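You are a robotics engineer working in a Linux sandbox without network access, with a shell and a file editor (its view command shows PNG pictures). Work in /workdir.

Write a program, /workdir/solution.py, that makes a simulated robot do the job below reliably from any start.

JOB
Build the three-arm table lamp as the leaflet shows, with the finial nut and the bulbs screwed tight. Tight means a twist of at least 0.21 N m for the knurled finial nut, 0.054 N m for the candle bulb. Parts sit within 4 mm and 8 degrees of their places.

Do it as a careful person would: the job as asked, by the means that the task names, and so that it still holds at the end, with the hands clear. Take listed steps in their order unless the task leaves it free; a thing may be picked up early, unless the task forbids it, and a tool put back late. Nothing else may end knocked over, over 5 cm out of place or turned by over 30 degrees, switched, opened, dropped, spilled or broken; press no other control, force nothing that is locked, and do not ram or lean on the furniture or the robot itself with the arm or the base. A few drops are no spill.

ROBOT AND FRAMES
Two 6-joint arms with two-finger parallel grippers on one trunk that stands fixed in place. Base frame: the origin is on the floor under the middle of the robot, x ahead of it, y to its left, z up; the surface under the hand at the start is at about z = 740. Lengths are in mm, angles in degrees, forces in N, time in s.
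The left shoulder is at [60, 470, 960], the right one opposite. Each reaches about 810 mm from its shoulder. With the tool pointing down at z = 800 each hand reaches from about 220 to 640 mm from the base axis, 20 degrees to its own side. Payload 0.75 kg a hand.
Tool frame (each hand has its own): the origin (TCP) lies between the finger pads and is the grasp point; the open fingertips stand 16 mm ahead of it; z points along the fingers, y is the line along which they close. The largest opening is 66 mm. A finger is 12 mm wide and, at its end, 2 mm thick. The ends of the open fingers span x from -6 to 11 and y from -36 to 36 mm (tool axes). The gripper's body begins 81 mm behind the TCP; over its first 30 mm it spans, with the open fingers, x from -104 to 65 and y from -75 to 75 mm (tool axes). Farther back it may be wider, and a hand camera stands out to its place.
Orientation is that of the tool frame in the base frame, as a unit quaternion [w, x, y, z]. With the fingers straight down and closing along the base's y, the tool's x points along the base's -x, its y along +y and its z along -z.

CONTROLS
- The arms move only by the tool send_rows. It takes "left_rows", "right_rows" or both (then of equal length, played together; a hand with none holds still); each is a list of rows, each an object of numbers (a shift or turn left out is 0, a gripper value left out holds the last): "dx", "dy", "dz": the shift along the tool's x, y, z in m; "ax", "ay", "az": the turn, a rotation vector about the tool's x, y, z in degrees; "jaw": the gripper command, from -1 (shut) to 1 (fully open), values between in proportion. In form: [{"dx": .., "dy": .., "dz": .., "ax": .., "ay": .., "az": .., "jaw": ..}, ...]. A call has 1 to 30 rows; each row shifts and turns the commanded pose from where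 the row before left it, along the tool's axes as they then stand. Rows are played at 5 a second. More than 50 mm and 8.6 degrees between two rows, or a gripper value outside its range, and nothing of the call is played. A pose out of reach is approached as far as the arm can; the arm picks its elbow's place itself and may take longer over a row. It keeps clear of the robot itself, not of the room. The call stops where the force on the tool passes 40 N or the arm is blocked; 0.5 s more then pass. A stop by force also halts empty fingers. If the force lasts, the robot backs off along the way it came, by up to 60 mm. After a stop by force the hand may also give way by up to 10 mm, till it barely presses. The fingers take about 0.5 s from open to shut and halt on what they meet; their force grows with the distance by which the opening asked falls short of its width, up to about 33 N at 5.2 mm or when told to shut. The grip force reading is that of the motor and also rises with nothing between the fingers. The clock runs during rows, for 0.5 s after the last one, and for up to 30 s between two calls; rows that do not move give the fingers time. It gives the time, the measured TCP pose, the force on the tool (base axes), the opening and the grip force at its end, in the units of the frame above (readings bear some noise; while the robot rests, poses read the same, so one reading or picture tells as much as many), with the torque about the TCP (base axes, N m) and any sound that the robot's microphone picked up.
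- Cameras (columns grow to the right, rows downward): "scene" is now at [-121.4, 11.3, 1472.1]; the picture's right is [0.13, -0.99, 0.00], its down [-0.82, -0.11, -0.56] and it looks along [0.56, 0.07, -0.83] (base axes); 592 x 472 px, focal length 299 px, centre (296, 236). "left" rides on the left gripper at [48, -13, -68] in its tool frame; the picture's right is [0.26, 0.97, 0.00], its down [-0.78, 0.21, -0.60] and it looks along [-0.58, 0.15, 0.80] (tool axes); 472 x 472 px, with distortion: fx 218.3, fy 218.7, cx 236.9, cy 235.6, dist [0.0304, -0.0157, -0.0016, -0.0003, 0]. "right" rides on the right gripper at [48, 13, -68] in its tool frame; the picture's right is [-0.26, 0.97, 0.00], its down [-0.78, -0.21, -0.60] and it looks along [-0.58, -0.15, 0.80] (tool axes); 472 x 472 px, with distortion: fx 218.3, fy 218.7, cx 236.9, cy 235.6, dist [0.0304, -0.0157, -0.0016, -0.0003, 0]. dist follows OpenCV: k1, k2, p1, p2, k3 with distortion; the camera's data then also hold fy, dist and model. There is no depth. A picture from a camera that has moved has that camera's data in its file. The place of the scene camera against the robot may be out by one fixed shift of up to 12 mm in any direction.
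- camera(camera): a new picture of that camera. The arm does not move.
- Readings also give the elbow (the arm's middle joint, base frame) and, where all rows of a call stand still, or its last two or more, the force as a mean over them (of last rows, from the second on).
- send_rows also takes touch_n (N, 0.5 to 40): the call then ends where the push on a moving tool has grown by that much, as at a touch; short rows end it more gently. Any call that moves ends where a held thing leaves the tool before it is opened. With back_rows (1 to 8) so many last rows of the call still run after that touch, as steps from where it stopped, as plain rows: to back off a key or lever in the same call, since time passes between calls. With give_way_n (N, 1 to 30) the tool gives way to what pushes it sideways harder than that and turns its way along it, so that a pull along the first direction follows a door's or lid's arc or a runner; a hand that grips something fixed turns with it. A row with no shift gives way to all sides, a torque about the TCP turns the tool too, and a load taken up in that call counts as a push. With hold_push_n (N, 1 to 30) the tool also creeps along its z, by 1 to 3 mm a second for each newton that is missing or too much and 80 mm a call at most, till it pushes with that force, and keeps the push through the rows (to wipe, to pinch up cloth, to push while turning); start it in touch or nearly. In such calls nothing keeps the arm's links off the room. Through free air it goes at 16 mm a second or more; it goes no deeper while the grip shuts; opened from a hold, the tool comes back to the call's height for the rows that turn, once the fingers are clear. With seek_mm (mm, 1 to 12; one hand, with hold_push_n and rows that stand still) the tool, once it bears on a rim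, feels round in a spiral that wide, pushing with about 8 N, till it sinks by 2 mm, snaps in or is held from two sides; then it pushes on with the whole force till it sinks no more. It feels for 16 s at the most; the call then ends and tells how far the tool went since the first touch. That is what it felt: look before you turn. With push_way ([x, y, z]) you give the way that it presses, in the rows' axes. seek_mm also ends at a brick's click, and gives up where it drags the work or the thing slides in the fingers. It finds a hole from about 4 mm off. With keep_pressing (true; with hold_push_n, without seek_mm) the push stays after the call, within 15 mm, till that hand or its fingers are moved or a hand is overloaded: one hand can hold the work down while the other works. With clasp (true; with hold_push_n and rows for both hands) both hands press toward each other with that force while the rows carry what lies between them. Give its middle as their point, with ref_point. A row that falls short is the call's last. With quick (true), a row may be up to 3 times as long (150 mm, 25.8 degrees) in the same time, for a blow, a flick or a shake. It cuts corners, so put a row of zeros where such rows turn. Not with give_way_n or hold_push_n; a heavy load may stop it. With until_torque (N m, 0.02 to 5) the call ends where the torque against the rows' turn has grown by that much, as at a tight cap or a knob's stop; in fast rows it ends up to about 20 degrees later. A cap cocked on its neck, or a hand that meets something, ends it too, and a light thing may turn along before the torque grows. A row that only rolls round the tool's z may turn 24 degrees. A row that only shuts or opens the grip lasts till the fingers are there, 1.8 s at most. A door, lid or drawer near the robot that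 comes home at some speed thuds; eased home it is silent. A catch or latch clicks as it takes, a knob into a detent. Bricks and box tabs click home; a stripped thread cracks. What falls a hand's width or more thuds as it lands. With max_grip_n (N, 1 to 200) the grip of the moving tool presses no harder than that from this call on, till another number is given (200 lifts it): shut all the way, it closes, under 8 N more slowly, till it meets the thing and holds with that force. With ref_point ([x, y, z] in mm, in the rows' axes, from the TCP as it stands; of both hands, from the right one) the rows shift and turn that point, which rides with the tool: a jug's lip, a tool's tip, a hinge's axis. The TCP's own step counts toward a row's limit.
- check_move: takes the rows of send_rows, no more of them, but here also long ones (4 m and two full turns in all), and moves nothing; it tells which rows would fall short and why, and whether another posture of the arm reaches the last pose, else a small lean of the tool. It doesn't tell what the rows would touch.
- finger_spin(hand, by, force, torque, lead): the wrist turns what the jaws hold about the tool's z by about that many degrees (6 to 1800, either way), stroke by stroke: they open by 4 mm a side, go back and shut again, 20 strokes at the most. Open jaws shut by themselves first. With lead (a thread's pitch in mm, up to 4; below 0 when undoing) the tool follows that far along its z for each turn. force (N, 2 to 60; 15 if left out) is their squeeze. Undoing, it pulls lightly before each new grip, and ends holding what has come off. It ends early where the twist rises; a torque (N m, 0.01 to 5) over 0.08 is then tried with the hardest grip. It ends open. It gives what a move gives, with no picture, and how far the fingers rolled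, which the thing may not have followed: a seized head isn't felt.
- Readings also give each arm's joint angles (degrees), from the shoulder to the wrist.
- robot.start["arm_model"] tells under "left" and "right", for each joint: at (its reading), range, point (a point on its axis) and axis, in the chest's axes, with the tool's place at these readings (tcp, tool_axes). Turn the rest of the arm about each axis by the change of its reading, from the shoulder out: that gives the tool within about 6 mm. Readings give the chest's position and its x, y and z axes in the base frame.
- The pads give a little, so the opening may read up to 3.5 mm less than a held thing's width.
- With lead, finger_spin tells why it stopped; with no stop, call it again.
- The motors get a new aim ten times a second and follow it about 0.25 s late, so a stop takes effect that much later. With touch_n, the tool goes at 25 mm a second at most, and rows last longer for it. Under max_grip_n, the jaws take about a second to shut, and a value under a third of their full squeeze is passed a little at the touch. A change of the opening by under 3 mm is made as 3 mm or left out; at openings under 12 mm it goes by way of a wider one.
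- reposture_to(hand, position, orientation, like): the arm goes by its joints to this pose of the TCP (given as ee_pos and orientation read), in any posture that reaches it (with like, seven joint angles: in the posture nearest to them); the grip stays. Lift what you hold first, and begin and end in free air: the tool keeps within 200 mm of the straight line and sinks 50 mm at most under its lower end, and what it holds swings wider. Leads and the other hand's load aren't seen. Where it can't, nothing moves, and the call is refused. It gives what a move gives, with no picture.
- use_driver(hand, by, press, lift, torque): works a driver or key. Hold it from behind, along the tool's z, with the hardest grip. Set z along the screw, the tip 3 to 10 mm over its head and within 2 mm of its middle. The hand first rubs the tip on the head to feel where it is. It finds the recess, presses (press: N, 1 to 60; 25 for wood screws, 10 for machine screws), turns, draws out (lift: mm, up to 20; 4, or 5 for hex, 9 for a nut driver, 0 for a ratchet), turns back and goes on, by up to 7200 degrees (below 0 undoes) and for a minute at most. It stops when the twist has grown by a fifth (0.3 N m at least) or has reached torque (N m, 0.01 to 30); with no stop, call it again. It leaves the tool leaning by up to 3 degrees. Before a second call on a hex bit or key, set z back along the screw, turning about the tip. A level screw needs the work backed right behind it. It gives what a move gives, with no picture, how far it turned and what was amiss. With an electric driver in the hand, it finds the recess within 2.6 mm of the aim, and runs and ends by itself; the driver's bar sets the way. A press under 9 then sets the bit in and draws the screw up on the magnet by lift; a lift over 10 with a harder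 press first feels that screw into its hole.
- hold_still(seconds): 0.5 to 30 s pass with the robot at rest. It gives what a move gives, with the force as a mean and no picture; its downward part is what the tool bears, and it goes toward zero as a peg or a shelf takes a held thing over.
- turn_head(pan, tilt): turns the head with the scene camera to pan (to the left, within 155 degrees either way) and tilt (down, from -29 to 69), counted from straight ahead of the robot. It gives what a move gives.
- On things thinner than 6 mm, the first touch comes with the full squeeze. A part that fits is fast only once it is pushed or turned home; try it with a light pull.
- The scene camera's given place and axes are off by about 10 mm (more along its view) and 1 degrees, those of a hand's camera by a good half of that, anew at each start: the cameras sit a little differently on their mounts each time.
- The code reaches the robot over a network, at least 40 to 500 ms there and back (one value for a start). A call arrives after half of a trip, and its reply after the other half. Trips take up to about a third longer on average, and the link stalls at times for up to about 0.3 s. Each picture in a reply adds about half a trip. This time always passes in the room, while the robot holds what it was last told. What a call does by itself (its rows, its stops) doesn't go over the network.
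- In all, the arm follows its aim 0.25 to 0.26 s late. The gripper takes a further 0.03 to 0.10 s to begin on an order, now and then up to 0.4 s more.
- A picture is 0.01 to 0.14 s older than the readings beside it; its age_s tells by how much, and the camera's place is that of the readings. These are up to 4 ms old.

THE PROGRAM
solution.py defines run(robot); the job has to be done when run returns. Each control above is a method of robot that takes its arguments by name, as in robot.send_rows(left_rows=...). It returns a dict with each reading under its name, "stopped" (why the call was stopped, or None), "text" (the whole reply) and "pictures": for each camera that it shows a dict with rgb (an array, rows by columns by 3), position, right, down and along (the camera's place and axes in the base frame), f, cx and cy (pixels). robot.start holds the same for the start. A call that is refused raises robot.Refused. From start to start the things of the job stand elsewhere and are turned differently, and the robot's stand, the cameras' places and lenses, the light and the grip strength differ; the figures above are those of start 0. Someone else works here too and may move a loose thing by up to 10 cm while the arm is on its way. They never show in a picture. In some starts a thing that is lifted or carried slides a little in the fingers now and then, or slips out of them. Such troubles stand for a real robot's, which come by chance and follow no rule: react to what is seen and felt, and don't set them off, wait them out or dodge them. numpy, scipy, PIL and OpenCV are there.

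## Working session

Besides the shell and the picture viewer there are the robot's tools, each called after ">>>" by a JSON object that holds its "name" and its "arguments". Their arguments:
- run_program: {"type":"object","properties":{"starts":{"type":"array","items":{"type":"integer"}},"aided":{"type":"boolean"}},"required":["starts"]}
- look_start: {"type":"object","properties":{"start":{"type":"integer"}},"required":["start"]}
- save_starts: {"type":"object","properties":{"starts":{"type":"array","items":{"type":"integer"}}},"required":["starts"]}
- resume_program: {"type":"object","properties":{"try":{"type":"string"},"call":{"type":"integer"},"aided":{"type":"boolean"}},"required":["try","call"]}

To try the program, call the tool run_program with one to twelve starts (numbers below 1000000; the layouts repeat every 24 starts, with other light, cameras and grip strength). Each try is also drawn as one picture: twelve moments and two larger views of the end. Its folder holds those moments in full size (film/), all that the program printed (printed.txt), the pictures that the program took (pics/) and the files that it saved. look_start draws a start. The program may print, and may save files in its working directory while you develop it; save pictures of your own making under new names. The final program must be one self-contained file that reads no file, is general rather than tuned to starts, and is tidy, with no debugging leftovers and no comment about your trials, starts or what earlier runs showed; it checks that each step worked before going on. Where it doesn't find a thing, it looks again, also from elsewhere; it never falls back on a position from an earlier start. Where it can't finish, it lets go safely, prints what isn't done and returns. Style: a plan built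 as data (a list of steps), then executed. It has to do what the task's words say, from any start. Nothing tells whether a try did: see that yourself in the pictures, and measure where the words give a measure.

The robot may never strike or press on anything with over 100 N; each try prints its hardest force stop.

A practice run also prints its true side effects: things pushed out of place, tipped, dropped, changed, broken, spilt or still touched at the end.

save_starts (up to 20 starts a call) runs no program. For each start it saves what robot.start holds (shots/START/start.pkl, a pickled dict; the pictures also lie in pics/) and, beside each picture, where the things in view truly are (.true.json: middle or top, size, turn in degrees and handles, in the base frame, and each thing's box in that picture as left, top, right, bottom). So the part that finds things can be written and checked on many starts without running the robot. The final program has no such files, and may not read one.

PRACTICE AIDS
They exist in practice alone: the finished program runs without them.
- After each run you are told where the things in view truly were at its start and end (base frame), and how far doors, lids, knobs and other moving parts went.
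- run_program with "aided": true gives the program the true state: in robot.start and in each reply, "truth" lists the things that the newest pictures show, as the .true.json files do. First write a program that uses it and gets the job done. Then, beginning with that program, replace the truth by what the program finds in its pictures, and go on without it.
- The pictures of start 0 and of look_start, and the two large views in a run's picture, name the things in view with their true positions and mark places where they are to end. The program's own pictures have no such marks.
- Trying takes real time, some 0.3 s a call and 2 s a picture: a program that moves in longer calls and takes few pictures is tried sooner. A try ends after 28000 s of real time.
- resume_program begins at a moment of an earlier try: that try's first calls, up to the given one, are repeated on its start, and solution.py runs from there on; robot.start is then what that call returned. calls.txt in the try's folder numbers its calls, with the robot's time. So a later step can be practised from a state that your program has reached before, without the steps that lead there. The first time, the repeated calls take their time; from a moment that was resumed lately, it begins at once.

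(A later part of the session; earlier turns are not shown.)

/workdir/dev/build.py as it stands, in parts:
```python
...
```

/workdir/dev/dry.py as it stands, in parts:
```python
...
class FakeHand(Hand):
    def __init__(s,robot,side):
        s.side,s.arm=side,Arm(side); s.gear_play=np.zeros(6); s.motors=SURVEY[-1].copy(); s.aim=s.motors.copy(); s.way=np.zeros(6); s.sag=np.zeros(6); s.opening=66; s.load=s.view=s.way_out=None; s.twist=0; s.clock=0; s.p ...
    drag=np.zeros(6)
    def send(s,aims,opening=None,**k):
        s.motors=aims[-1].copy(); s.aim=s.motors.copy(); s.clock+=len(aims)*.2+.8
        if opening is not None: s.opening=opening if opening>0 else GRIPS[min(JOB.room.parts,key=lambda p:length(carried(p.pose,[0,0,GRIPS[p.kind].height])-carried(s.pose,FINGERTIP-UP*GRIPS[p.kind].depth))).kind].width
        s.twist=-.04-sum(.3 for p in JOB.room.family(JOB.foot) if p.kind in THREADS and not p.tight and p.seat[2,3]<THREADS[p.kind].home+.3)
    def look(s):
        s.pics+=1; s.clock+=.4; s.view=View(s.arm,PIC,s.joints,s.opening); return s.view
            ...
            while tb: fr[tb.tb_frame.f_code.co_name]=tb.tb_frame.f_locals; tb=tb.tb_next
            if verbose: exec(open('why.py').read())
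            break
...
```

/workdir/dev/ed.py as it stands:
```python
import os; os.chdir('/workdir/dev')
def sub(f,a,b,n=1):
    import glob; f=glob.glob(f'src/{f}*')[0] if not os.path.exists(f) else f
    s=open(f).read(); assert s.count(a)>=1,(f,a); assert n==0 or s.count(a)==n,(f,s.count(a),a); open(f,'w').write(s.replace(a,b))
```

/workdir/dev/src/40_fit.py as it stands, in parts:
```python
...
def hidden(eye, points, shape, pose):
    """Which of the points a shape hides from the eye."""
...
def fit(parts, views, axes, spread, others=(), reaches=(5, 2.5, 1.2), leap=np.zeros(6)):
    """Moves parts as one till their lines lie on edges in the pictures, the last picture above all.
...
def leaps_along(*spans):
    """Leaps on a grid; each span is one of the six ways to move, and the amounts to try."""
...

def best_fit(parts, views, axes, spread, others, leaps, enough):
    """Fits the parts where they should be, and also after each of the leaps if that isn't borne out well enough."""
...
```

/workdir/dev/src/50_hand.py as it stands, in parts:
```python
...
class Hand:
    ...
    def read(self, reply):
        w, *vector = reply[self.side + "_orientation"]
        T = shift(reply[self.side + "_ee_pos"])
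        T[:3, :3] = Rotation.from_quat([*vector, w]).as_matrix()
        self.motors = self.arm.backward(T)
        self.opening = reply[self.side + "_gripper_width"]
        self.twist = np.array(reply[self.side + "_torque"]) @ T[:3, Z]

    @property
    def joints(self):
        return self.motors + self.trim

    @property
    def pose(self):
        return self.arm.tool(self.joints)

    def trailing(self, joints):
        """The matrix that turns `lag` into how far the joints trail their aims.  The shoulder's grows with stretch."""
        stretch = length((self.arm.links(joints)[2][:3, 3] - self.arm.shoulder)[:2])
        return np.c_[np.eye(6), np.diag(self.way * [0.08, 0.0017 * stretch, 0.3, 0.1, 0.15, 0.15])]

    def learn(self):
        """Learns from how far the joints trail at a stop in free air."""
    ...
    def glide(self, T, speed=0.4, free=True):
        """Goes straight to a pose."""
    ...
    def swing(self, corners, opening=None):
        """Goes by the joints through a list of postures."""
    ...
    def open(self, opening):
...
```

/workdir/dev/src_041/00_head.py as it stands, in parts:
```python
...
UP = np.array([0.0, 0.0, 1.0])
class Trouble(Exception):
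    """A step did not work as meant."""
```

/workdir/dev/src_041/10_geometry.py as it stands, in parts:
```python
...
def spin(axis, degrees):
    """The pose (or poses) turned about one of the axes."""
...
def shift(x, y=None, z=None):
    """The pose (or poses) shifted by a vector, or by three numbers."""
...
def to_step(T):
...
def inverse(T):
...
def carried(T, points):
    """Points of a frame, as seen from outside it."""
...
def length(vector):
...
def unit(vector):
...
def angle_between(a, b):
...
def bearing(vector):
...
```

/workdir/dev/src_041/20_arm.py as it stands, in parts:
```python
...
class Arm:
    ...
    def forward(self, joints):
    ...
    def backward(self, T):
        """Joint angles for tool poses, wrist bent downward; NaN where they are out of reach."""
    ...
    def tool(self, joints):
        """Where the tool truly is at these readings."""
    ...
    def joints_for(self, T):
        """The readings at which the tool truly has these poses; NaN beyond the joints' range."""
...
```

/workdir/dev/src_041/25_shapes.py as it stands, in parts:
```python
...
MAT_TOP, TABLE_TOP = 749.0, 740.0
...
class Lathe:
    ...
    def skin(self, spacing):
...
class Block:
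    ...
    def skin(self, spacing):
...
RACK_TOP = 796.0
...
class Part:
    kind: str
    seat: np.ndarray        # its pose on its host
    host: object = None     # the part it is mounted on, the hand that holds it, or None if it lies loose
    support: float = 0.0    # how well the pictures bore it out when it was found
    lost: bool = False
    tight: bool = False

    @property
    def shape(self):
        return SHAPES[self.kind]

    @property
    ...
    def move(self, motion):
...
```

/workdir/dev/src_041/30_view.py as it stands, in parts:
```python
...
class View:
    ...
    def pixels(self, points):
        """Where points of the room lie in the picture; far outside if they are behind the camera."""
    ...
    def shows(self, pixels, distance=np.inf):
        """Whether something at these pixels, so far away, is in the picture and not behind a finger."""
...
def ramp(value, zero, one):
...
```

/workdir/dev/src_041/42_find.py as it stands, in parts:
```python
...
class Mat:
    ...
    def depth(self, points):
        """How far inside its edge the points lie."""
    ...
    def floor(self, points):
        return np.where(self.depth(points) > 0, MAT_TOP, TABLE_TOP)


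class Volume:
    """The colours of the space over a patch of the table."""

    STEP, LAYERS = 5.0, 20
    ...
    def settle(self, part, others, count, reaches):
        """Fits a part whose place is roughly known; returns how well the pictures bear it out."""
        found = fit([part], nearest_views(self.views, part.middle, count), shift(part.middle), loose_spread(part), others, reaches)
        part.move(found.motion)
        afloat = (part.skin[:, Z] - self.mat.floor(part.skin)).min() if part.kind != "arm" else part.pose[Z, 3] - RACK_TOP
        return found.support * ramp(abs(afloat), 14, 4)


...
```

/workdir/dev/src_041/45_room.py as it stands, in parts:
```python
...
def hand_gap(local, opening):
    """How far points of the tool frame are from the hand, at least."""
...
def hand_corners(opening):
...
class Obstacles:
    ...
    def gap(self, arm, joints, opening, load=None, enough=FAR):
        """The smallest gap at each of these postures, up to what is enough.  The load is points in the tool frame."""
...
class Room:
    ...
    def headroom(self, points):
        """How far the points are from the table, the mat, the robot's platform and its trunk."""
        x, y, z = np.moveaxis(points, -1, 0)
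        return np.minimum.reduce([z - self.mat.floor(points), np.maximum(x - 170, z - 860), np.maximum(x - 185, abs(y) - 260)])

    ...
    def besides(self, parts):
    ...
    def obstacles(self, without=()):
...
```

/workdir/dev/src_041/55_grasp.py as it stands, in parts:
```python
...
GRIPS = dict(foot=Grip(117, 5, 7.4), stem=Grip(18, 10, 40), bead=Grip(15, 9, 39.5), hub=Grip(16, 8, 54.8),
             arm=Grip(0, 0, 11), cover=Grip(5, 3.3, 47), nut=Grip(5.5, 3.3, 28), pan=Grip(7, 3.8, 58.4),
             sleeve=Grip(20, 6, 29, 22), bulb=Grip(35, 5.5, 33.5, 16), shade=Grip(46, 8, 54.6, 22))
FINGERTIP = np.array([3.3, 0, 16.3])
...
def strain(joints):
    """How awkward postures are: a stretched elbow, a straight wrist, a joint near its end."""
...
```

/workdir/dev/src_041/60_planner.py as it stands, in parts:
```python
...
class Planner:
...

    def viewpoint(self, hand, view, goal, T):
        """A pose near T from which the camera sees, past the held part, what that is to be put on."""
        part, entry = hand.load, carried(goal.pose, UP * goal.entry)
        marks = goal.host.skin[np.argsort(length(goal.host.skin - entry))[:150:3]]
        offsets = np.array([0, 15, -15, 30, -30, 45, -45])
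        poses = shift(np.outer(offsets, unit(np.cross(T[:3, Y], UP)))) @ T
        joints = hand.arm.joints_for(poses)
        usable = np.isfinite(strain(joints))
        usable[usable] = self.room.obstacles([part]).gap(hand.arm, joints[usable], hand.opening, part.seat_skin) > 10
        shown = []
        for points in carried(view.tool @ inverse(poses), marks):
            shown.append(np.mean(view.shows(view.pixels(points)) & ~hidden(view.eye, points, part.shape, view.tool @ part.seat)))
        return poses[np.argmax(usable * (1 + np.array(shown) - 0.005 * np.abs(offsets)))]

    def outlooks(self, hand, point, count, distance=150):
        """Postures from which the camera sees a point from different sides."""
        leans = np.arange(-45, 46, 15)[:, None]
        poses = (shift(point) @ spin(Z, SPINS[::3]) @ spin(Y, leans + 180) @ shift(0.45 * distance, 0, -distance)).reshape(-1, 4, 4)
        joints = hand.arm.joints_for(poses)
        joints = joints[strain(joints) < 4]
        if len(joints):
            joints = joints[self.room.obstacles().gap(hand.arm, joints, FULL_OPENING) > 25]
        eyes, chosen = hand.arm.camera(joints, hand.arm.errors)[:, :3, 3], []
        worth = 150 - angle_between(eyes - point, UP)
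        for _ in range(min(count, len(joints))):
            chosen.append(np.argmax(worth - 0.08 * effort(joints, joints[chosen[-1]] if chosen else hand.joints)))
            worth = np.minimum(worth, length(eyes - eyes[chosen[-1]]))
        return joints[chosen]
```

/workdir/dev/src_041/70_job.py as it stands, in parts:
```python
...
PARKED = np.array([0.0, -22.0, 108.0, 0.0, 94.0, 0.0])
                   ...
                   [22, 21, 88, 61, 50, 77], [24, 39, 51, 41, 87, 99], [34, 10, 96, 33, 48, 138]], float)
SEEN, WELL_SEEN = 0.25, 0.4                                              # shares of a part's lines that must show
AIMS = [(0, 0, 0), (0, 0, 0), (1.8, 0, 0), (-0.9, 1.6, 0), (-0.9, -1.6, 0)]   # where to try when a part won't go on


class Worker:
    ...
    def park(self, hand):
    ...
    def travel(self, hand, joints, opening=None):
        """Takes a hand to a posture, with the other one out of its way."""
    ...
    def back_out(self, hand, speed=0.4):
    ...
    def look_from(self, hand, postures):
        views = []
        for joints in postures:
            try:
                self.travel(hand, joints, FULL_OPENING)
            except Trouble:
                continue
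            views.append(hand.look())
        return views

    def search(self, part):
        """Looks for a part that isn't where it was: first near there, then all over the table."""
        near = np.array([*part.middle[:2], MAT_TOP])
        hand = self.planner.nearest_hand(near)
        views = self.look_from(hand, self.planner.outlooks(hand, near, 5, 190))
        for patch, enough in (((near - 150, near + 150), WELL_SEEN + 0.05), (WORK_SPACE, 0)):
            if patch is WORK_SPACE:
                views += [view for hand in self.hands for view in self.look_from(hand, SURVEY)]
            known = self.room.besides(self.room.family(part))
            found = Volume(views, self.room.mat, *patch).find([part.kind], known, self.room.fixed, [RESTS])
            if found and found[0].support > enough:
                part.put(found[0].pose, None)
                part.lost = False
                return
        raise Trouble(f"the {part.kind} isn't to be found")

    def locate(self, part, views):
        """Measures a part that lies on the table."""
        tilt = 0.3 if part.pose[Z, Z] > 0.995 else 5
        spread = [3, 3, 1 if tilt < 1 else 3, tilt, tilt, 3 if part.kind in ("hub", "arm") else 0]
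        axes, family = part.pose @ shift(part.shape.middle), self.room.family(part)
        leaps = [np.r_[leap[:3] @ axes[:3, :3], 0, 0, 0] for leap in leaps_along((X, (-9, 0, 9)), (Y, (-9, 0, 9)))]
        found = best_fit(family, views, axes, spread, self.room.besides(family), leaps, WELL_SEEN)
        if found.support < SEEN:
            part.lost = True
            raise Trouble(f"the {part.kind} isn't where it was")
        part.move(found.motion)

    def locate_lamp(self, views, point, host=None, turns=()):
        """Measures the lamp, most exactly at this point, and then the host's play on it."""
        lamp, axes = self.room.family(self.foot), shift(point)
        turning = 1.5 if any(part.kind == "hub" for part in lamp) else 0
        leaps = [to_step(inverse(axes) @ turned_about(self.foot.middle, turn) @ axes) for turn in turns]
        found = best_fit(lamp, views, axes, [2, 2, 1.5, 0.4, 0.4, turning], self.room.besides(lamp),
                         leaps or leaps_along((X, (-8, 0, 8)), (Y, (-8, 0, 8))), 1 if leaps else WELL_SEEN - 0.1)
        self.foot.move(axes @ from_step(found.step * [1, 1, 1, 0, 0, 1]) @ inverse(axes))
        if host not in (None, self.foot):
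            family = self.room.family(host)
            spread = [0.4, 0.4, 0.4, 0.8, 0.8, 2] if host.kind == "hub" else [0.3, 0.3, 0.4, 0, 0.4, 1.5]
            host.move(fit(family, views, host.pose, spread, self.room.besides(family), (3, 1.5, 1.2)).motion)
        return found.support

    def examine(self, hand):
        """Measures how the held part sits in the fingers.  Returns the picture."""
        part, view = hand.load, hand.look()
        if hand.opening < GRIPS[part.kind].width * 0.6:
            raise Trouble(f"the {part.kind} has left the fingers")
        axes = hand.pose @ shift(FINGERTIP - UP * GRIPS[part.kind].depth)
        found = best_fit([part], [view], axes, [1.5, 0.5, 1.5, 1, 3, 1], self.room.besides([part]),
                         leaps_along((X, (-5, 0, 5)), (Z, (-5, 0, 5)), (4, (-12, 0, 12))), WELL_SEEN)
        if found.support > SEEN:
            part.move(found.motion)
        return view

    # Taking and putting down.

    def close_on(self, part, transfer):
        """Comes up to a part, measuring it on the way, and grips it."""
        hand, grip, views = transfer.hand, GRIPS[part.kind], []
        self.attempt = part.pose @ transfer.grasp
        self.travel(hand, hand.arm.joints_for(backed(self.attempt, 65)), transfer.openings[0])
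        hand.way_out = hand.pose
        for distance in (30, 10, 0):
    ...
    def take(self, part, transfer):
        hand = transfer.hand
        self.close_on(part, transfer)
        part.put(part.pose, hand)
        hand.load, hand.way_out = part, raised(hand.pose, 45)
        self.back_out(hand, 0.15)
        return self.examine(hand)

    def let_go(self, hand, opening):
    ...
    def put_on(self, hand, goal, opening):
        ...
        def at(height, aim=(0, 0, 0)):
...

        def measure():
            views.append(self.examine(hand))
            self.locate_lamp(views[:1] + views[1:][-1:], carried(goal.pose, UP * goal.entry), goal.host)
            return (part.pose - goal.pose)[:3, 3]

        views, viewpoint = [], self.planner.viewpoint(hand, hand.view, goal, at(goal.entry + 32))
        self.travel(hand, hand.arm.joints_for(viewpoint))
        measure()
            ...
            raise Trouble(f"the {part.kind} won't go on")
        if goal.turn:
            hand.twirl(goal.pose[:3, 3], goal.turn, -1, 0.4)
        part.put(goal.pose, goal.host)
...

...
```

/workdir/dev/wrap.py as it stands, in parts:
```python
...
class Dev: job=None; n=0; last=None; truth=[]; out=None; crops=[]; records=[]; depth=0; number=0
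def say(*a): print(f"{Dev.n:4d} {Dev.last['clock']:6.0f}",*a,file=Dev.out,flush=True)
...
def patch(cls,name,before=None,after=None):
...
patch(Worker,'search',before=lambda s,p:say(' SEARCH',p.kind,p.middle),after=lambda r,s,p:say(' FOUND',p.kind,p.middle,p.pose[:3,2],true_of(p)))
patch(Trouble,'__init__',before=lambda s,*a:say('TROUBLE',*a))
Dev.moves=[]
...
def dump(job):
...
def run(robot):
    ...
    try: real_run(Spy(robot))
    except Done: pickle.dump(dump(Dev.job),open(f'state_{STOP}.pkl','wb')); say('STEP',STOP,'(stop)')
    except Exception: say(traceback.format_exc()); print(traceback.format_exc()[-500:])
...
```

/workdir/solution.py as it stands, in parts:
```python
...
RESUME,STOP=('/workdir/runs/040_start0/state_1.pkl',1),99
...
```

```bash
cd /workdir/dev; cat > e1.py <<'E'
exec(open('ed.py').read())
sub('70','''SEEN, WELL_SEEN = 0.25, 0.4                                              # shares of a part's lines that must show
AIMS = [(0, 0, 0), (0, 0, 0), (1.8, 0, 0), (-0.9, 1.6, 0), (-0.9, -1.6, 0)]   # where to try when a part won't go on
''','''SEEN, WELL_SEEN = 0.2, 0.36     # shares of a part's lines that must show
# Where to try when a part won't go on: along the camera's line of sight, where it judges least well, and across it.
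AIMS = [(0, 0), (0, 0), (1.8, 0), (-1.8, 0), (0, 1.6), (0, -1.6), (3.4, 0), (-3.4, 0)]
''')
sub('70','''        tilt = 0.3 if part.pose[Z, Z] > 0.995 else 5
        spread = [3, 3, 1 if tilt < 1 else 3, tilt, tilt, 3 if part.kind in ("hub", "arm") else 0]
        axes, family = part.pose @ shift(part.shape.middle), self.room.family(part)
        leaps = [np.r_[leap[:3] @ axes[:3, :3], 0, 0, 0] for leap in leaps_along((X, (-9, 0, 9)), (Y, (-9, 0, 9)))]
        found = best_fit(family, views, axes, spread, self.room.besides(family), leaps, WELL_SEEN)
''','''        afloat, standing = self.room.mat.afloat(part), abs(part.pose[Z, Z]) > 0.995
        if abs(afloat) < 2.5:
            part.move(shift(0, 0, -afloat))
        tilt, turn = (0.3, 3 * (part.kind in ("hub", "arm"))) if standing else (4, 5)
        spread, family = [3, 3, 0.8 if abs(afloat) < 2.5 else 3, tilt, tilt, turn], self.room.family(part)
        found = best_fit(family, views, shift(part.middle), spread, self.room.besides(family), NEARBY, WELL_SEEN)
''')
sub('70','''        lamp, axes = self.room.family(self.foot), shift(point)
''','''        self.foot.move(shift(0, 0, MAT_TOP - self.foot.pose[Z, 3]))
        lamp, axes = self.room.family(self.foot), shift(point)
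''')
sub('70','''[2, 2, 1.5, 0.4, 0.4, turning], self.room.besides(lamp),
                         leaps or leaps_along((X, (-8, 0, 8)), (Y, (-8, 0, 8))), 1 if leaps else WELL_SEEN - 0.1)''','''[2, 2, 1, 0.3, 0.3, turning], self.room.besides(lamp),
                         leaps or NEARBY, 1 if leaps else SEEN + 0.05)''')
sub('70','''SEEN, WELL_SEEN = 0.2''','''NEARBY = leaps_along((X, (-9, 0, 9)), (Y, (-9, 0, 9)))
SEEN, WELL_SEEN = 0.2''')
s=open('src/70_job.py').read()
a=s.index('    def examine(self'); b=s.index('    # Taking and putting down.')
s=s[:a]+'''    def examine(self, hand, just_taken=False):
        """Measures how the held part sits in the fingers, and whether it has slid since.  Returns the picture."""
        part, view = hand.load, hand.look()
        if hand.opening < GRIPS[part.kind].width * 0.6:
            raise Trouble(f"the {part.kind} has left the fingers")
        axes, others = hand.pose @ shift(FINGERTIP - UP * GRIPS[part.kind].depth), self.room.besides([part])
        found = best_fit([part], [view], axes, [2.5, 0.5, 2.5, 1, 5, 1], others,
                         leaps_along((X, (-5, 0, 5)), (Z, (-5, 0, 5)), (4, (-14, 0, 14))), 0.65 * part.support)
        sideways = np.cross(axes[:3, :3] @ found.step[:3], unit(axes[:3, 3] - view.eye))
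        slid = length(sideways) > (1.5 if just_taken else 0.8) or length(found.step[3:]) > 3
        if just_taken and not slid:
            found = fit([part], [view], axes, [0.6, 0.5, 0.6, 0.7, 1.5, 0.7], others, (6, 3, 1.2))
        if (slid or just_taken) and found.support > 0.6 * part.support:
            part.move(found.motion)
            part.support = found.support
        return view

'''+s[b:]
a=s.index('        views, viewpoint = [], self.planner'); b=s.index('        if goal.turn:\n            hand.twirl')
s=s[:a]+'''        views = []
        self.travel(hand, hand.arm.joints_for(self.planner.viewpoint(hand, goal, at(goal.entry + 32))))
        measure()
        hand.glide(at(goal.entry + 28))
        along = unit((part.middle - hand.camera[:3, 3]) * [1, 1, 0])
        for aim in AIMS @ np.array([along, np.cross(UP, along)]):
            hand.way_out = at(goal.entry + 24)
            for above in (13, 4):
                hand.glide(at(goal.entry + above, aim))
                measure()
            if length((hand.pose - at(0, aim))[:2, 3]) > 1.3:
                hand.glide(at(goal.entry + 3, aim))
            hand.glide(at(goal.entry - 6.5, aim), 0.1, free=False)
            height = measure()
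            if 4 < height < goal.entry - 2.5:
                hand.glide(at(max(goal.entry - 22, -3.5)), 0.12, free=False)
                height = measure()
            if 4 < height < goal.entry - 14:
                hand.glide(at(-3.5), 0.2, free=False)
                height = measure()
            if height < min(4, goal.entry / 2 + 0.5):
                break
            self.back_out(hand, 0.2)
        else:
            raise Trouble(f"the {part.kind} won't go on")
'''+s[b:]
open('src/70_job.py','w').write(s)
sub('70','return (part.pose - goal.pose)[:3, 3]\n','return (part.pose - goal.pose)[Z, 3]\n')
sub('70','        return self.examine(hand)\n','        self.examine(hand, just_taken=True)\n')
sub('70','''            raise Trouble(f"the {part.kind} isn't where it was")
        part.move(found.motion)
''','''            raise Trouble(f"the {part.kind} isn't where it was")
        part.move(found.motion)
        part.support = found.support
''')
sub('25',"# how well the pictures bore it out when it was found","# how well the pictures bore it out when it was last measured")
sub('50','''    def trailing(self''','''    @property
    def camera(self):
        return self.arm.camera(self.joints, self.arm.errors)

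    def trailing(self''')
sub('42','''        return np.where(self.depth(points) > 0, MAT_TOP, TABLE_TOP)
''','''        return np.where(self.depth(points) > 0, MAT_TOP, TABLE_TOP)

    def afloat(self, part):
        """How far a loose part is above what it should rest on."""
        return part.pose[Z, 3] - RACK_TOP if part.kind == "arm" else (part.skin[:, Z] - self.floor(part.skin)).min()
''')
sub('42','''        afloat = (part.skin[:, Z] - self.mat.floor(part.skin)).min() if part.kind != "arm" else part.pose[Z, 3] - RACK_TOP
        return found.support * ramp(abs(afloat), 14, 4)''','''        return found.support * ramp(abs(self.mat.afloat(part)), 14, 4)''')
s=open('src/60_planner.py').read()
a=s.index('    def viewpoint(self'); b=s.index('    def outlooks')
s=s[:a]+'''    def viewpoint(self, hand, goal, T):
        """A pose near T from which the camera sees the goal past the held part, and not as it will on the way down."""
        part, view, entry = hand.load, hand.view, carried(goal.pose, UP * goal.entry)
        marks = goal.host.skin[np.argsort(length(goal.host.skin - entry))[:150:3]]
        offsets = np.array(list(itertools.product(range(-44, 45, 22), range(-44, 45, 22), (0, 25))))
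        joints = hand.arm.joints_for(shift(offsets) @ T)
        usable = strain(joints) < max(4, strain(hand.arm.joints_for(T)))
        usable[usable] = self.room.obstacles([part]).gap(hand.arm, joints[usable], hand.opening, part.seat_skin) > 12
        eye = carried(T @ inverse(view.tool), view.eye) - entry
        worth = np.minimum(angle_between(eye + offsets, eye - 25 * UP), 28) / 28 - 0.004 * length(offsets)
        for k in np.flatnonzero(usable):
            points = carried(view.tool @ inverse(T), marks - offsets[k])
            worth[k] += 2 * np.mean(view.shows(view.pixels(points)) & ~hidden(view.eye, points, part.shape, view.tool @ part.seat))
        return shift(offsets[np.where(usable, worth, -1).argmax()]) @ T if usable.any() else T

'''+s[b:]
open('src/60_planner.py','w').write(s)
sub('dry.py',"s.gear_play=np.zeros(6);","s.trim=np.zeros(6); s.lag=np.zeros(12); s.doubt=np.eye(12);")
sub('dry.py',"    drag=np.zeros(6)\n","    def learn(s): pass\n")
sub('wrap.py',"patch(Trouble,'__init__',before=lambda s,*a:say('TROUBLE',*a))","""Dev.troubles=0
def _t(s,*a): say('TROUBLE',*a)
patch(Trouble,'__init__',before=_t)
def _g(job):
    Dev.troubles+=1
    if Dev.troubles>=MAX_TROUBLES: raise Done
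patch(Worker,'shun_attempt',after=lambda r,job:_g(job))
MAX_TROUBLES=3""")
sub('wrap.py',"except Done: pickle.dump(dump(Dev.job),open(f'state_{STOP}.pkl','wb'));","except Done: pickle.dump(dump(Dev.job),open(f'state_{STOP if Dev.troubles<MAX_TROUBLES else 98}.pkl','wb'));")
E
python3 e1.py; export OPENBLAS_NUM_THREADS=1; python3 dry.py a.png 0 3 | cut -c1-600; python3 build.py dev 10
```

```text
0 [522. -43.] -> [ 386. -116.] cpu 28 sim 1653 pics 222 stem:r45/5 bead:r23/3 cover>:l15/10 shove-foot0 nut~:l38/11 nut>:r0/4 hub:l37/4 arm:r1/7 arm:r6/9 arm:r6/10 cover:l30/8 nut:r0/2 pan:l52/11 pan:l45/7 pan:l15/3 sleeve:r30/5 sleeve:l45/7 sleeve:l23/3 bulb:r39/7 bulb:r37/17 bulb:r11/8 FAIL ('tighten', 'bulb') there is no free way for the arm
3 [537. -41.] -> [386. -50.] cpu 20 sim 1668 pics 222 stem:r45/5 bead:r30/4 cover>:l15/5 shove-foot0 nut~:l38/11 nut>:r15/15 hub:l15/2 arm:r1/4 arm:r1/5 arm:r11/6 cover:l23/6 nut:r0/2 pan:l53/8 pan:l15/2 pan:l0/0 sleeve:l15/2 sleeve:r15/2 sleeve:l45/12 bulb:r3/3 bulb:r3/4 bulb:r19/6 FAIL ('tighten', 'bulb') there is no free way for the arm
```

```bash
cd /workdir/dev; export OPENBLAS_NUM_THREADS=1; cat why.py; cat > why2.py <<'E'
L=fr['plan_route']; g=L['gap_at']; print('ends',g(np.array([L['start'],L['goal']])),L['start'],L['goal'],list(fr))
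h=fr['swing']['hand']; print(h.side,h.pose[:3,3],h.arm.tool(L['goal'])[:3,3],h.opening)
for q in (L['start'],L['goal']):
    for p in job.room.parts:
        d=hand_gap(carried(inverse(h.arm.tool(q)),p.skin),h.opening).min()
        if d<10: print(p.kind,p.middle,d)
    print('fixed',hand_gap(carried(inverse(h.arm.tool(q)),job.room.fixed),h.opening).min())
E
sed -i "s/if verbose: exec(open('why.py').read())/if verbose: exec(open('why2.py' if 'plan_route' in fr else 'why.py').read())/" dry.py; python3 dry.py a.png 3 -v | tail -12 | cut -c1-400
```

```text
if 'plan_route' in fr:
    L=fr['plan_route']; print('route',L['ends'],L['at_ends'],L['arm'].tool(L['ends'])[:,:3,3],len(L['nodes']),len(L['known']),sum(v for (i,j),v in L['known'].items() if i==0),sum(v for (i,j),v in L['known'].items() if j==1),list(fr))
elif 'next_leg' in fr:
    L=fr['next_leg']; part=L['part']; goal=L['goal']; O=room.obstacles([part]); print(part.kind,part.middle,part.pose[:3,2],goal.pose[:3,3])
    for name,W in (('take',job.planner.ways_to_take(part,part.pose,O)),('give',job.planner.ways_to_give(part,goal,grasps_of(part.kind),job.hands))):
        for h in job.hands:
            out=[]
            for row in range(len(W.least[h])):
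                ok=np.isfinite(W.least[h][row])
                if ok.any():
                    J=W.joints[h][row,ok]; g=(W.obstacles.gap(h.arm,J.reshape(-1,6),min(66,W.width+8),enough=10).reshape(J.shape[:2])+W.slack); k=g.min(1).argmax(); out.append(f'{row}:{ok.sum()}:{g[k].min():.0f}@{g[k].argmin()}')
            print(name,h.side,' '.join(out))
if 'plan_route' in fr:
    L=fr['plan_route']; a=L['arm']; P=a.tool(L['ends'][1])
    for name,f in (('up',lambda d:raised(P,d)),('back',lambda d:backed(P,d))):
        J=a.joints_for(np.array([f(d) for d in range(0,200,15)])); ok=~np.isnan(J).any(1); print(name,ok.astype(int),L['gap_at'](J[ok]))
    print(a.backward(np.array([raised(P,d) for d in range(0,200,30)])))
elif part.kind=='arm':
    T=giving(goal.pose@grasps_of('arm'),goal); print(goal.turn); 
    for r in (5,6): print(job.hands[1].arm.backward(np.array([t[0][r,0] for t in T]))[[0,4,-3,-1]])
sleeve held [632.73  37.27 811.13] -> [292.03 -84.2  891.4 ] left 2.7 (np.int64(0), np.float64(45.0)) 0.0
bulb loose [ 311.84 -308.52  758.08] -> [403.36  48.48 917.3 ] right 3.0 (np.float64(49.5), np.float64(49.5)) 0.1
bulb held [ 311.84 -308.52  802.08] -> [403.36  48.48 917.3 ] right 2.7 (np.int64(0), np.float64(49.5)) 0.0
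bulb loose [ 540.93 -394.81  768.06] -> [ 462.6  -114.28  917.3 ] right 4.3 (np.float64(49.5), np.float64(49.5)) 0.1
bulb held [ 540.92 -394.75  811.53] -> [ 462.6  -114.28  917.3 ] right 3.9 (np.int64(0), np.float64(49.5)) 0.0
bulb loose [ 407.64 -338.55  767.4 ] -> [292.03 -84.2  917.3 ] right 5.6 (np.float64(49.5), np.float64(49.5)) 0.2
bulb held [ 407.64 -338.55  811.5 ] -> [292.03 -84.2  917.3 ] right 3.9 (np.int64(0), np.float64(49.5)) 0.0
ends [ 12.04 -40.75] [ 24.15  37.42 109.18  88.21 100.38  33.92] [  59.11    4.18   94.83   -1.05   67.12 -141.05] ['<module>', 'tighten', 'screw', 'travel', 'swing', 'plan_route']
right [ 322.01 -136.07  939.29] [ 279.54 -101.11 1016.51] 49.5
fixed 12.038009643554688
fixed 199.88644108600465
3 [537. -41.] -> [386. -50.] cpu 18 sim 1668 pics 222 stem:r45/5 bead:r30/4 cover>:l15/5 shove-foot0 nut~:l38/11 nut>:r15/15 hub:l15/2 arm:r1/4 arm:r1/5 arm:r11/6 cover:l23/6 nut:r0/2 pan:l53/8 pan:l15/2 pan:l0/0 sleeve:l15/2 sleeve:r15/2 sleeve:l45/12 bulb:r3/3 bulb:r3/4 bulb:r19/6 FAIL ('tighten', 'bulb') there is no free way for the arm
```

```bash
cd /workdir/dev; cat > exp/keepout.py <<'E'
def experiment(job):
    job.park(job.hands[0]); hand=job.hands[1]; hand.swing([PARKED]); hand.swing([np.array([45,-5,105,0,80,0.])])
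    for z in (880,950,1050):
      for q6 in (0,-150,150):
        for y in (-50,-150):
          out=[]
          for x in (300,270,240,210,180):
            p=np.array([x,y,z],float); az=bearing(p-hand.arm.shoulder); T=shift(p)@spin(Z,az-q6)@spin(Y,180)
            q=hand.arm.backward(T); path=np.linspace(hand.aim,q,28); P=hand.arm.forward(path); st=to_step(inverse(P[:-1])@P[1:])*([.001]*3+[1]*3)
            r=hand.robot.check_move(right_rows=[dict(zip(("dx","dy","dz","ax","ay","az"),map(float,s))) for s in st])
            t=r['text']; cx=carried(T,hand_corners(66))[:,0].min(); out.append(f'{x}({cx:.0f}):{t[:150] if "short" in t and "No row" not in t else "ok"}')
            if z==880 and x==300 and q6==0 and y==-50: say(t)
          say(z,q6,y,out)
E
python3 build.py exp 040_start0 1 exp/keepout.py
```

```text
resume 040_start0 call 48
```

>>> {"name": "resume_program", "arguments": {"try": "040_start0", "call": 48, "aided": true}}

```text
start 0: the program ran to its end; ended at 185 s after 93 calls; force stops 0; side effects: none; picture: runs/043_start0/film.png
truly, at the start (base frame, mm): lamp foot middle [513.0, -50.0, 829.0], turned -90.0 degrees; brass stem middle [365.0, -169.0, 767.0], turned 66.0 degrees; china bead middle [400.0, 21.0, 764.0], turned -114.0 degrees; lamp hub middle [423.0, 100.0, 762.0], turned -90.0 degrees; hub cover middle [373.0, -42.0, 756.0], turned -90.0 degrees; lamp arm middle [383.0, -262.0, 800.0], turned -90.0 degrees; drip pan middle [329.0, 180.0, 755.0], turned 77.0 degrees; candle sleeve middle [541.0, 77.0, 763.0], turned 12.0 degrees; tulip shade middle [408.0, 246.0, 783.0], turned 79.0 degrees; lamp arm middle [478.0, -262.0, 800.0], turned -90.0 degrees; drip pan middle [488.0, 188.0, 755.0], turned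 -90.0 degrees; candle sleeve middle [488.0, 91.0, 763.0], turned 56.0 degrees; tulip shade middle [380.0, 382.0, 774.0], turned -44.0 degrees; lamp arm middle [573.0, -262.0, 800.0], turned -90.0 degrees; drip pan middle [583.0, 188.0, 755.0], turned -90.0 degrees; candle sleeve middle [543.0, -159.0, 763.0], turned -45.0 degrees
truly, at the end (base frame, mm): lamp foot middle [513.0, -50.0, 829.0], turned -90.0 degrees; brass stem middle [365.0, -169.0, 767.0], turned 66.0 degrees; china bead middle [400.0, 21.0, 764.0], turned -114.0 degrees; lamp hub middle [423.0, 100.0, 762.0], turned -90.0 degrees; hub cover middle [373.0, -42.0, 756.0], turned -90.0 degrees; lamp arm middle [383.0, -262.0, 800.0], turned -90.0 degrees; drip pan middle [329.0, 180.0, 755.0], turned 77.0 degrees; candle sleeve middle [541.0, 77.0, 763.0], turned 12.0 degrees; tulip shade middle [408.0, 246.0, 783.0], turned 79.0 degrees; lamp arm middle [478.0, -262.0, 800.0], turned -90.0 degrees; drip pan middle [488.0, 188.0, 755.0], turned -90.0 degrees; candle sleeve middle [488.0, 91.0, 763.0], turned 56.0 degrees; tulip shade middle [380.0, 382.0, 774.0], turned -44.0 degrees; lamp arm middle [573.0, -262.0, 800.0], turned -90.0 degrees; drip pan middle [583.0, 188.0, 755.0], turned -90.0 degrees; candle sleeve middle [543.0, -159.0, 763.0], turned -45.0 degrees
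The lamp is built.
```

```bash
cd /workdir; cut -c1-900 runs/043_start0/log.txt | tail -30
```

```text
  48    117 STEP 1 experiment cpu 0
  49    123    swing left 1 [ 300.0  469.2 1078.4] [  0 -22 109   1  94   0] miss [-0.9 -1.7 -2.2]
  50    129    swing right 1 [ 317.9 -471.5 1083.1] [ -1 -22 109   1  94  -1] miss [-1.6 -0.9 -2.8]
  51    133    swing right 1 [ 303.2 -220.3 1014.7] [ 46  -5 105  -1  80   1] miss [-1.4  2.3  0.9]
  52    133 every row is in reach
  56    133 880 0 -50 ['300(220):ok', '270(190):ok', '240(159):ok', '210(129):ok', '180(100):ok']
  61    133 880 0 -150 ['300(222):ok', '270(191):ok', '240(160):ok', '210(129):ok', '180(99):ok']
  66    133 880 -150 -50 ['300(188):ok', '270(160):ok', '240(132):ok', '210(106):ok', '180(79):ok']
  71    133 880 -150 -150 ['300(184):ok', '270(156):ok', '240(128):ok', '210(101):ok', '180(75):ok']
  76    133 880 150 -50 ['300(225):ok', '270(193):ok', '240(162):ok', '210(131):ok', '180(100):ok']
  81    133 880 150 -150 ['300(222):ok', '270(193):ok', '240(165):ok', '210(133):ok', '180(101):ok']
  86    133 950 0 -50 ['300(220):ok', '270(190):ok', '240(159):ok', '210(129):ok', '180(100):ok']
  91    133 950 0 -150 ['300(222):ok', '270(191):ok', '240(160):ok', '210(129):ok', '180(99):ok']
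  96    133 950 -150 -50 ['300(188):ok', '270(160):ok', '240(132):ok', '210(106):ok', '180(79):ok']
 101    133 950 -150 -150 ['300(184):ok', '270(156):ok', '240(128):ok', '210(101):ok', '180(75):ok']
 106    133 950 150 -50 ['300(225):ok', '270(193):ok', '240(162):ok', '210(131):ok', '180(100):ok']
 111    133 950 150 -150 ['300(222):ok', '270(193):ok', '240(165):ok', '210(133):ok', '180(101):ok']
 116    133 1050 0 -50 ['300(220):ok', '270(190):ok', '240(159):ok', '210(129):ok', '180(100):ok']
 121    133 1050 0 -150 ['300(222):ok', '270(191):ok', '240(160):ok', '210(129):ok', '180(99):ok']
 126    133 1050 -150 -50 ['300(188):ok', '270(160):ok', '240(132):ok', '210(106):ok', '180(79):ok']
 131    133 1050 -150 -150 ['300(184):ok', '270(156):ok', '240(128):ok', '210(101):ok', '180(75):ok']
 136    133 1050 150 -50 ['300(225):ok', '270(193):ok', '240(162):ok', '210(131):ok', '180(100):ok']
 141    133 1050 150 -150 ['300(222):ok', '270(193):ok', '240(165):ok', '210(133):ok', '180(101):ok']
 141    133 END cpu 0
```

```bash
cd /workdir/dev; export OPENBLAS_NUM_THREADS=1; python3 - <<'E'
exec(open('ed.py').read())
sub('45','np.maximum(x - 185, abs(y) - 260)','np.maximum(x - 80, abs(y) - 260)')
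sub('45',"the robot's platform and its trunk","the robot's platform and its mast")
E
python3 dry.py a.png 0 3 | cut -c1-600; python3 build.py dev 10
```

```text
0 [522. -43.] -> [ 386. -116.] cpu 24 sim 1981 pics 261 stem:r45/5 bead:r23/3 cover>:l15/10 shove-foot0 nut~:l38/11 nut>:r0/4 hub:l37/4 arm:r1/7 arm:r6/9 arm:r6/10 cover:l30/8 nut:r0/2 pan:l52/11 pan:l45/7 pan:l15/3 sleeve:r30/5 sleeve:l45/7 sleeve:l23/3 bulb:r39/7 bulb:r20/11 bulb:r11/8 shade:l74/9 shade:l59/7 shade:l21/3
3 [537. -41.] -> [386. -50.] cpu 18 sim 1999 pics 261 stem:r45/5 bead:r30/4 cover>:l15/5 shove-foot0 nut~:l38/11 nut>:r23/9 hub:l15/2 arm:r1/4 arm:r1/5 arm:r11/6 cover:l23/6 nut:r0/2 pan:l53/8 pan:l15/2 pan:l0/0 sleeve:l15/2 sleeve:r15/2 sleeve:l45/12 bulb:r3/3 bulb:r3/4 bulb:r19/6 shade:l38/5 shade:l29/4 shade:l14/2
```

>>> {"name": "run_program", "arguments": {"starts": [0,3,5,6], "aided": true}}

```text
start 0: the program ran to its end; ended at 815 s after 312 calls; force stops 0; side effects: none; picture: runs/044_start0/film.png
truly, at the start (base frame, mm): lamp foot middle [513.0, -50.0, 829.0], turned -90.0 degrees; brass stem middle [365.0, -169.0, 767.0], turned 66.0 degrees; china bead middle [400.0, 21.0, 764.0], turned -114.0 degrees; lamp hub middle [423.0, 100.0, 762.0], turned -90.0 degrees; hub cover middle [373.0, -42.0, 756.0], turned -90.0 degrees; lamp arm middle [383.0, -262.0, 800.0], turned -90.0 degrees; drip pan middle [329.0, 180.0, 755.0], turned 77.0 degrees; candle sleeve middle [541.0, 77.0, 763.0], turned 12.0 degrees; tulip shade middle [408.0, 246.0, 783.0], turned 79.0 degrees; lamp arm middle [478.0, -262.0, 800.0], turned -90.0 degrees; drip pan middle [488.0, 188.0, 755.0], turned -90.0 degrees; candle sleeve middle [488.0, 91.0, 763.0],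 turned 56.0 degrees; tulip shade middle [380.0, 382.0, 774.0], turned -44.0 degrees; lamp arm middle [573.0, -262.0, 800.0], turned -90.0 degrees; drip pan middle [583.0, 188.0, 755.0], turned -90.0 degrees; candle sleeve middle [543.0, -159.0, 763.0], turned -45.0 degrees
truly, at the end (base frame, mm): lamp foot middle [510.0, -81.0, 829.0], turned -110.0 degrees; brass stem middle [510.0, -80.0, 803.0], turned 136.0 degrees; china bead middle [509.0, -81.0, 836.0], turned 134.0 degrees; lamp hub middle [423.0, 100.0, 762.0], turned -90.0 degrees; hub cover middle [360.0, 53.0, 756.0], turned -30.0 degrees; lamp arm middle [383.0, -262.0, 800.0], turned -90.0 degrees; drip pan middle [329.0, 180.0, 755.0], turned 77.0 degrees; candle sleeve middle [541.0, 77.0, 763.0], turned 12.0 degrees; tulip shade middle [408.0, 246.0, 783.0], turned 79.0 degrees; lamp arm middle [478.0, -262.0, 800.0], turned -90.0 degrees; drip pan middle [488.0, 188.0, 755.0], turned -90.0 degrees; candle sleeve middle [488.0, 91.0, 763.0], turned 56.0 degrees; tulip shade middle [380.0, 382.0, 774.0], turned -44.0 degrees; lamp arm middle [573.0, -262.0, 800.0], turned -90.0 degrees; drip pan middle [583.0, 188.0, 755.0], turned -90.0 degrees; candle sleeve middle [543.0, -159.0, 763.0], turned -45.0 degrees
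At make_room - the nut isn't where it was
At make_room - the nut isn't to be found
At make_room - the nut isn't to be found

start 3: the program ran to its end; ended at 875 s after 408 calls; force stops 0; side effects: none; picture: runs/044_start3/film.png
truly, at the start (base frame, mm): lamp foot middle [534.0, -45.0, 829.0], turned -91.0 degrees; brass stem middle [403.0, -163.0, 767.0], turned -8.0 degrees; china bead middle [396.0, 43.0, 764.0], turned -91.0 degrees; lamp hub middle [447.0, 107.0, 762.0], turned -91.0 degrees; hub cover middle [395.0, -34.0, 756.0], turned -91.0 degrees; lamp arm middle [400.0, -254.0, 800.0], turned -91.0 degrees; drip pan middle [358.0, 185.0, 755.0], turned -66.0 degrees; candle sleeve middle [537.0, 105.0, 763.0], turned -91.0 degrees; tulip shade middle [367.0, 292.0, 783.0], turned 155.0 degrees; lamp arm middle [495.0, -256.0, 800.0], turned -91.0 degrees; drip pan middle [514.0, 194.0, 755.0], turned -91.0 degrees; candle sleeve middle [631.0, 33.0, 763.0], turned -91.0 degrees; tulip shade middle [487.0, 392.0, 767.0], turned -3.0 degrees; lamp arm middle [590.0, -258.0, 800.0], turned -91.0 degrees; drip pan middle [594.0, 190.0, 755.0], turned -99.0 degrees; candle sleeve middle [537.0, -151.0, 763.0], turned -148.0 degrees
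truly, at the end (base frame, mm): lamp foot middle [401.0, -65.0, 829.0], turned -94.0 degrees; brass stem middle [402.0, -65.0, 803.0], turned -96.0 degrees; china bead middle [402.0, -65.0, 836.0], turned -101.0 degrees; lamp hub middle [401.0, -65.0, 864.0], turned -155.0 degrees; hub cover middle [436.0, 226.0, 756.0], turned 69.0 degrees; lamp arm middle [407.0, -1.0, 882.0], turned 85.0 degrees; drip pan middle [358.0, 185.0, 755.0], turned -66.0 degrees; candle sleeve middle [537.0, 105.0, 763.0], turned -91.0 degrees; tulip shade middle [367.0, 292.0, 783.0], turned 155.0 degrees; lamp arm middle [454.0, -102.0, 882.0], turned -35.0 degrees; drip pan middle [514.0, 194.0, 755.0], turned -91.0 degrees; candle sleeve middle [631.0, 33.0, 763.0], turned -91.0 degrees; tulip shade middle [487.0, 392.0, 767.0], turned -3.0 degrees; lamp arm middle [343.0, -92.0, 882.0], turned -155.0 degrees; drip pan middle [594.0, 190.0, 755.0], turned -99.0 degrees; candle sleeve middle [366.0, -158.0, 763.0], turned -148.0 degrees
At mount stem - the right hand was stopped: stopped in row 13 (right hand): the held thing left the tool; the commanded pose is now the measured one
At make_room - the right hand was stopped: stopped in row 14 (right hand): the held thing left the tool; the commanded pose is now the measured one

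start 5: the program ran to its end; ended at 493 s after 295 calls; force stops 0; side effects: lamp ball is still touched; picture: runs/044_start5/film.png
truly, at the start (base frame, mm): lamp foot middle [513.0, -50.0, 829.0], turned -90.0 degrees; brass stem middle [331.0, 67.0, 767.0], turned 105.0 degrees; china bead middle [403.0, 29.0, 764.0], turned -135.0 degrees; lamp hub middle [423.0, 100.0, 762.0], turned -90.0 degrees; hub cover middle [363.0, -51.0, 756.0], turned 178.0 degrees; lamp arm middle [383.0, -262.0, 800.0], turned -90.0 degrees; drip pan middle [393.0, 188.0, 755.0], turned -90.0 degrees; candle sleeve middle [499.0, 56.0, 763.0], turned 23.0 degrees; tulip shade middle [363.0, 295.0, 783.0], turned -62.0 degrees; lamp arm middle [478.0, -262.0, 800.0], turned -90.0 degrees; drip pan middle [488.0, 188.0, 755.0], turned -90.0 degrees; candle sleeve middle [611.0, -18.0, 763.0], turned 32.0 degrees; tulip shade middle [564.0, 387.0, 767.0], turned -173.0 degrees; lamp arm middle [573.0, -262.0, 800.0], turned -90.0 degrees; drip pan middle [583.0, 188.0, 755.0], turned -90.0 degrees; candle sleeve middle [533.0, -150.0, 763.0], turned 121.0 degrees
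truly, at the end (base frame, mm): lamp foot middle [514.0, -49.0, 829.0], turned -90.0 degrees; brass stem middle [513.0, -49.0, 803.0], turned 95.0 degrees; china bead middle [513.0, -52.0, 950.0], turned -78.0 degrees; lamp hub middle [423.0, 100.0, 762.0], turned -90.0 degrees; hub cover middle [363.0, -51.0, 756.0], turned 178.0 degrees; lamp arm middle [383.0, -262.0, 800.0], turned -90.0 degrees; drip pan middle [393.0, 188.0, 755.0], turned -90.0 degrees; candle sleeve middle [499.0, 56.0, 763.0], turned 23.0 degrees; tulip shade middle [363.0, 295.0, 783.0], turned -62.0 degrees; lamp arm middle [478.0, -262.0, 800.0], turned -90.0 degrees; drip pan middle [488.0, 188.0, 755.0], turned -90.0 degrees; candle sleeve middle [611.0, -18.0, 763.0], turned 32.0 degrees; tulip shade middle [564.0, 387.0, 767.0], turned -173.0 degrees; lamp arm middle [573.0, -262.0, 800.0], turned -90.0 degrees; drip pan middle [583.0, 188.0, 755.0], turned -90.0 degrees; candle sleeve middle [533.0, -150.0, 763.0], turned 121.0 degrees
At mount bead - the bead won't go on
At mount bead - the bead won't go on
At mount bead - the bead won't go on

start 6: the program ran to its end; ended at 734 s after 331 calls; force stops 0; side effects: none; picture: runs/044_start6/film.png
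truly, at the start (base frame, mm): lamp foot middle [510.0, -60.0, 829.0], turned -89.0 degrees; brass stem middle [594.0, -173.0, 767.0], turned -74.0 degrees; china bead middle [594.0, 105.0, 764.0], turned -173.0 degrees; lamp hub middle [444.0, 51.0, 762.0], turned -2.0 degrees; hub cover middle [370.0, -54.0, 756.0], turned -89.0 degrees; lamp arm middle [383.0, -274.0, 800.0], turned -89.0 degrees; drip pan middle [344.0, 176.0, 755.0], turned 167.0 degrees; candle sleeve middle [537.0, 70.0, 763.0], turned 89.0 degrees; tulip shade middle [386.0, 262.0, 783.0], turned -89.0 degrees; lamp arm middle [478.0, -272.0, 800.0], turned -89.0 degrees; drip pan middle [482.0, 178.0, 755.0], turned -89.0 degrees; candle sleeve middle [609.0, -18.0, 763.0], turned -37.0 degrees; tulip shade middle [575.0, 344.0, 774.0], turned -2.0 degrees; lamp arm middle [573.0, -271.0, 800.0], turned -89.0 degrees; drip pan middle [577.0, 179.0, 755.0], turned -89.0 degrees; candle sleeve middle [427.0, -226.0, 763.0], turned -175.0 degrees
truly, at the end (base frame, mm): lamp foot middle [386.0, -133.0, 829.0], turned -91.0 degrees; brass stem middle [385.0, -133.0, 803.0], turned -74.0 degrees; china bead middle [385.0, -133.0, 836.0], turned -152.0 degrees; lamp hub middle [385.0, -132.0, 864.0], turned -133.0 degrees; hub cover middle [354.0, 60.0, 756.0], turned 1.0 degrees; lamp arm middle [367.0, -70.0, 882.0], turned 107.0 degrees; drip pan middle [344.0, 176.0, 755.0], turned 167.0 degrees; candle sleeve middle [537.0, 70.0, 763.0], turned 89.0 degrees; tulip shade middle [386.0, 262.0, 783.0], turned -89.0 degrees; lamp arm middle [340.0, -179.0, 882.0], turned -133.0 degrees; drip pan middle [482.0, 178.0, 755.0], turned -89.0 degrees; candle sleeve middle [413.0, 132.0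, 763.0], turned -47.0 degrees; tulip shade middle [575.0, 344.0, 774.0], turned -2.0 degrees; lamp arm middle [448.0, -147.0, 882.0], turned -13.0 degrees; drip pan middle [577.0, 179.0, 755.0], turned -89.0 degrees; candle sleeve middle [433.0, -261.0, 763.0], turned 5.0 degrees
```

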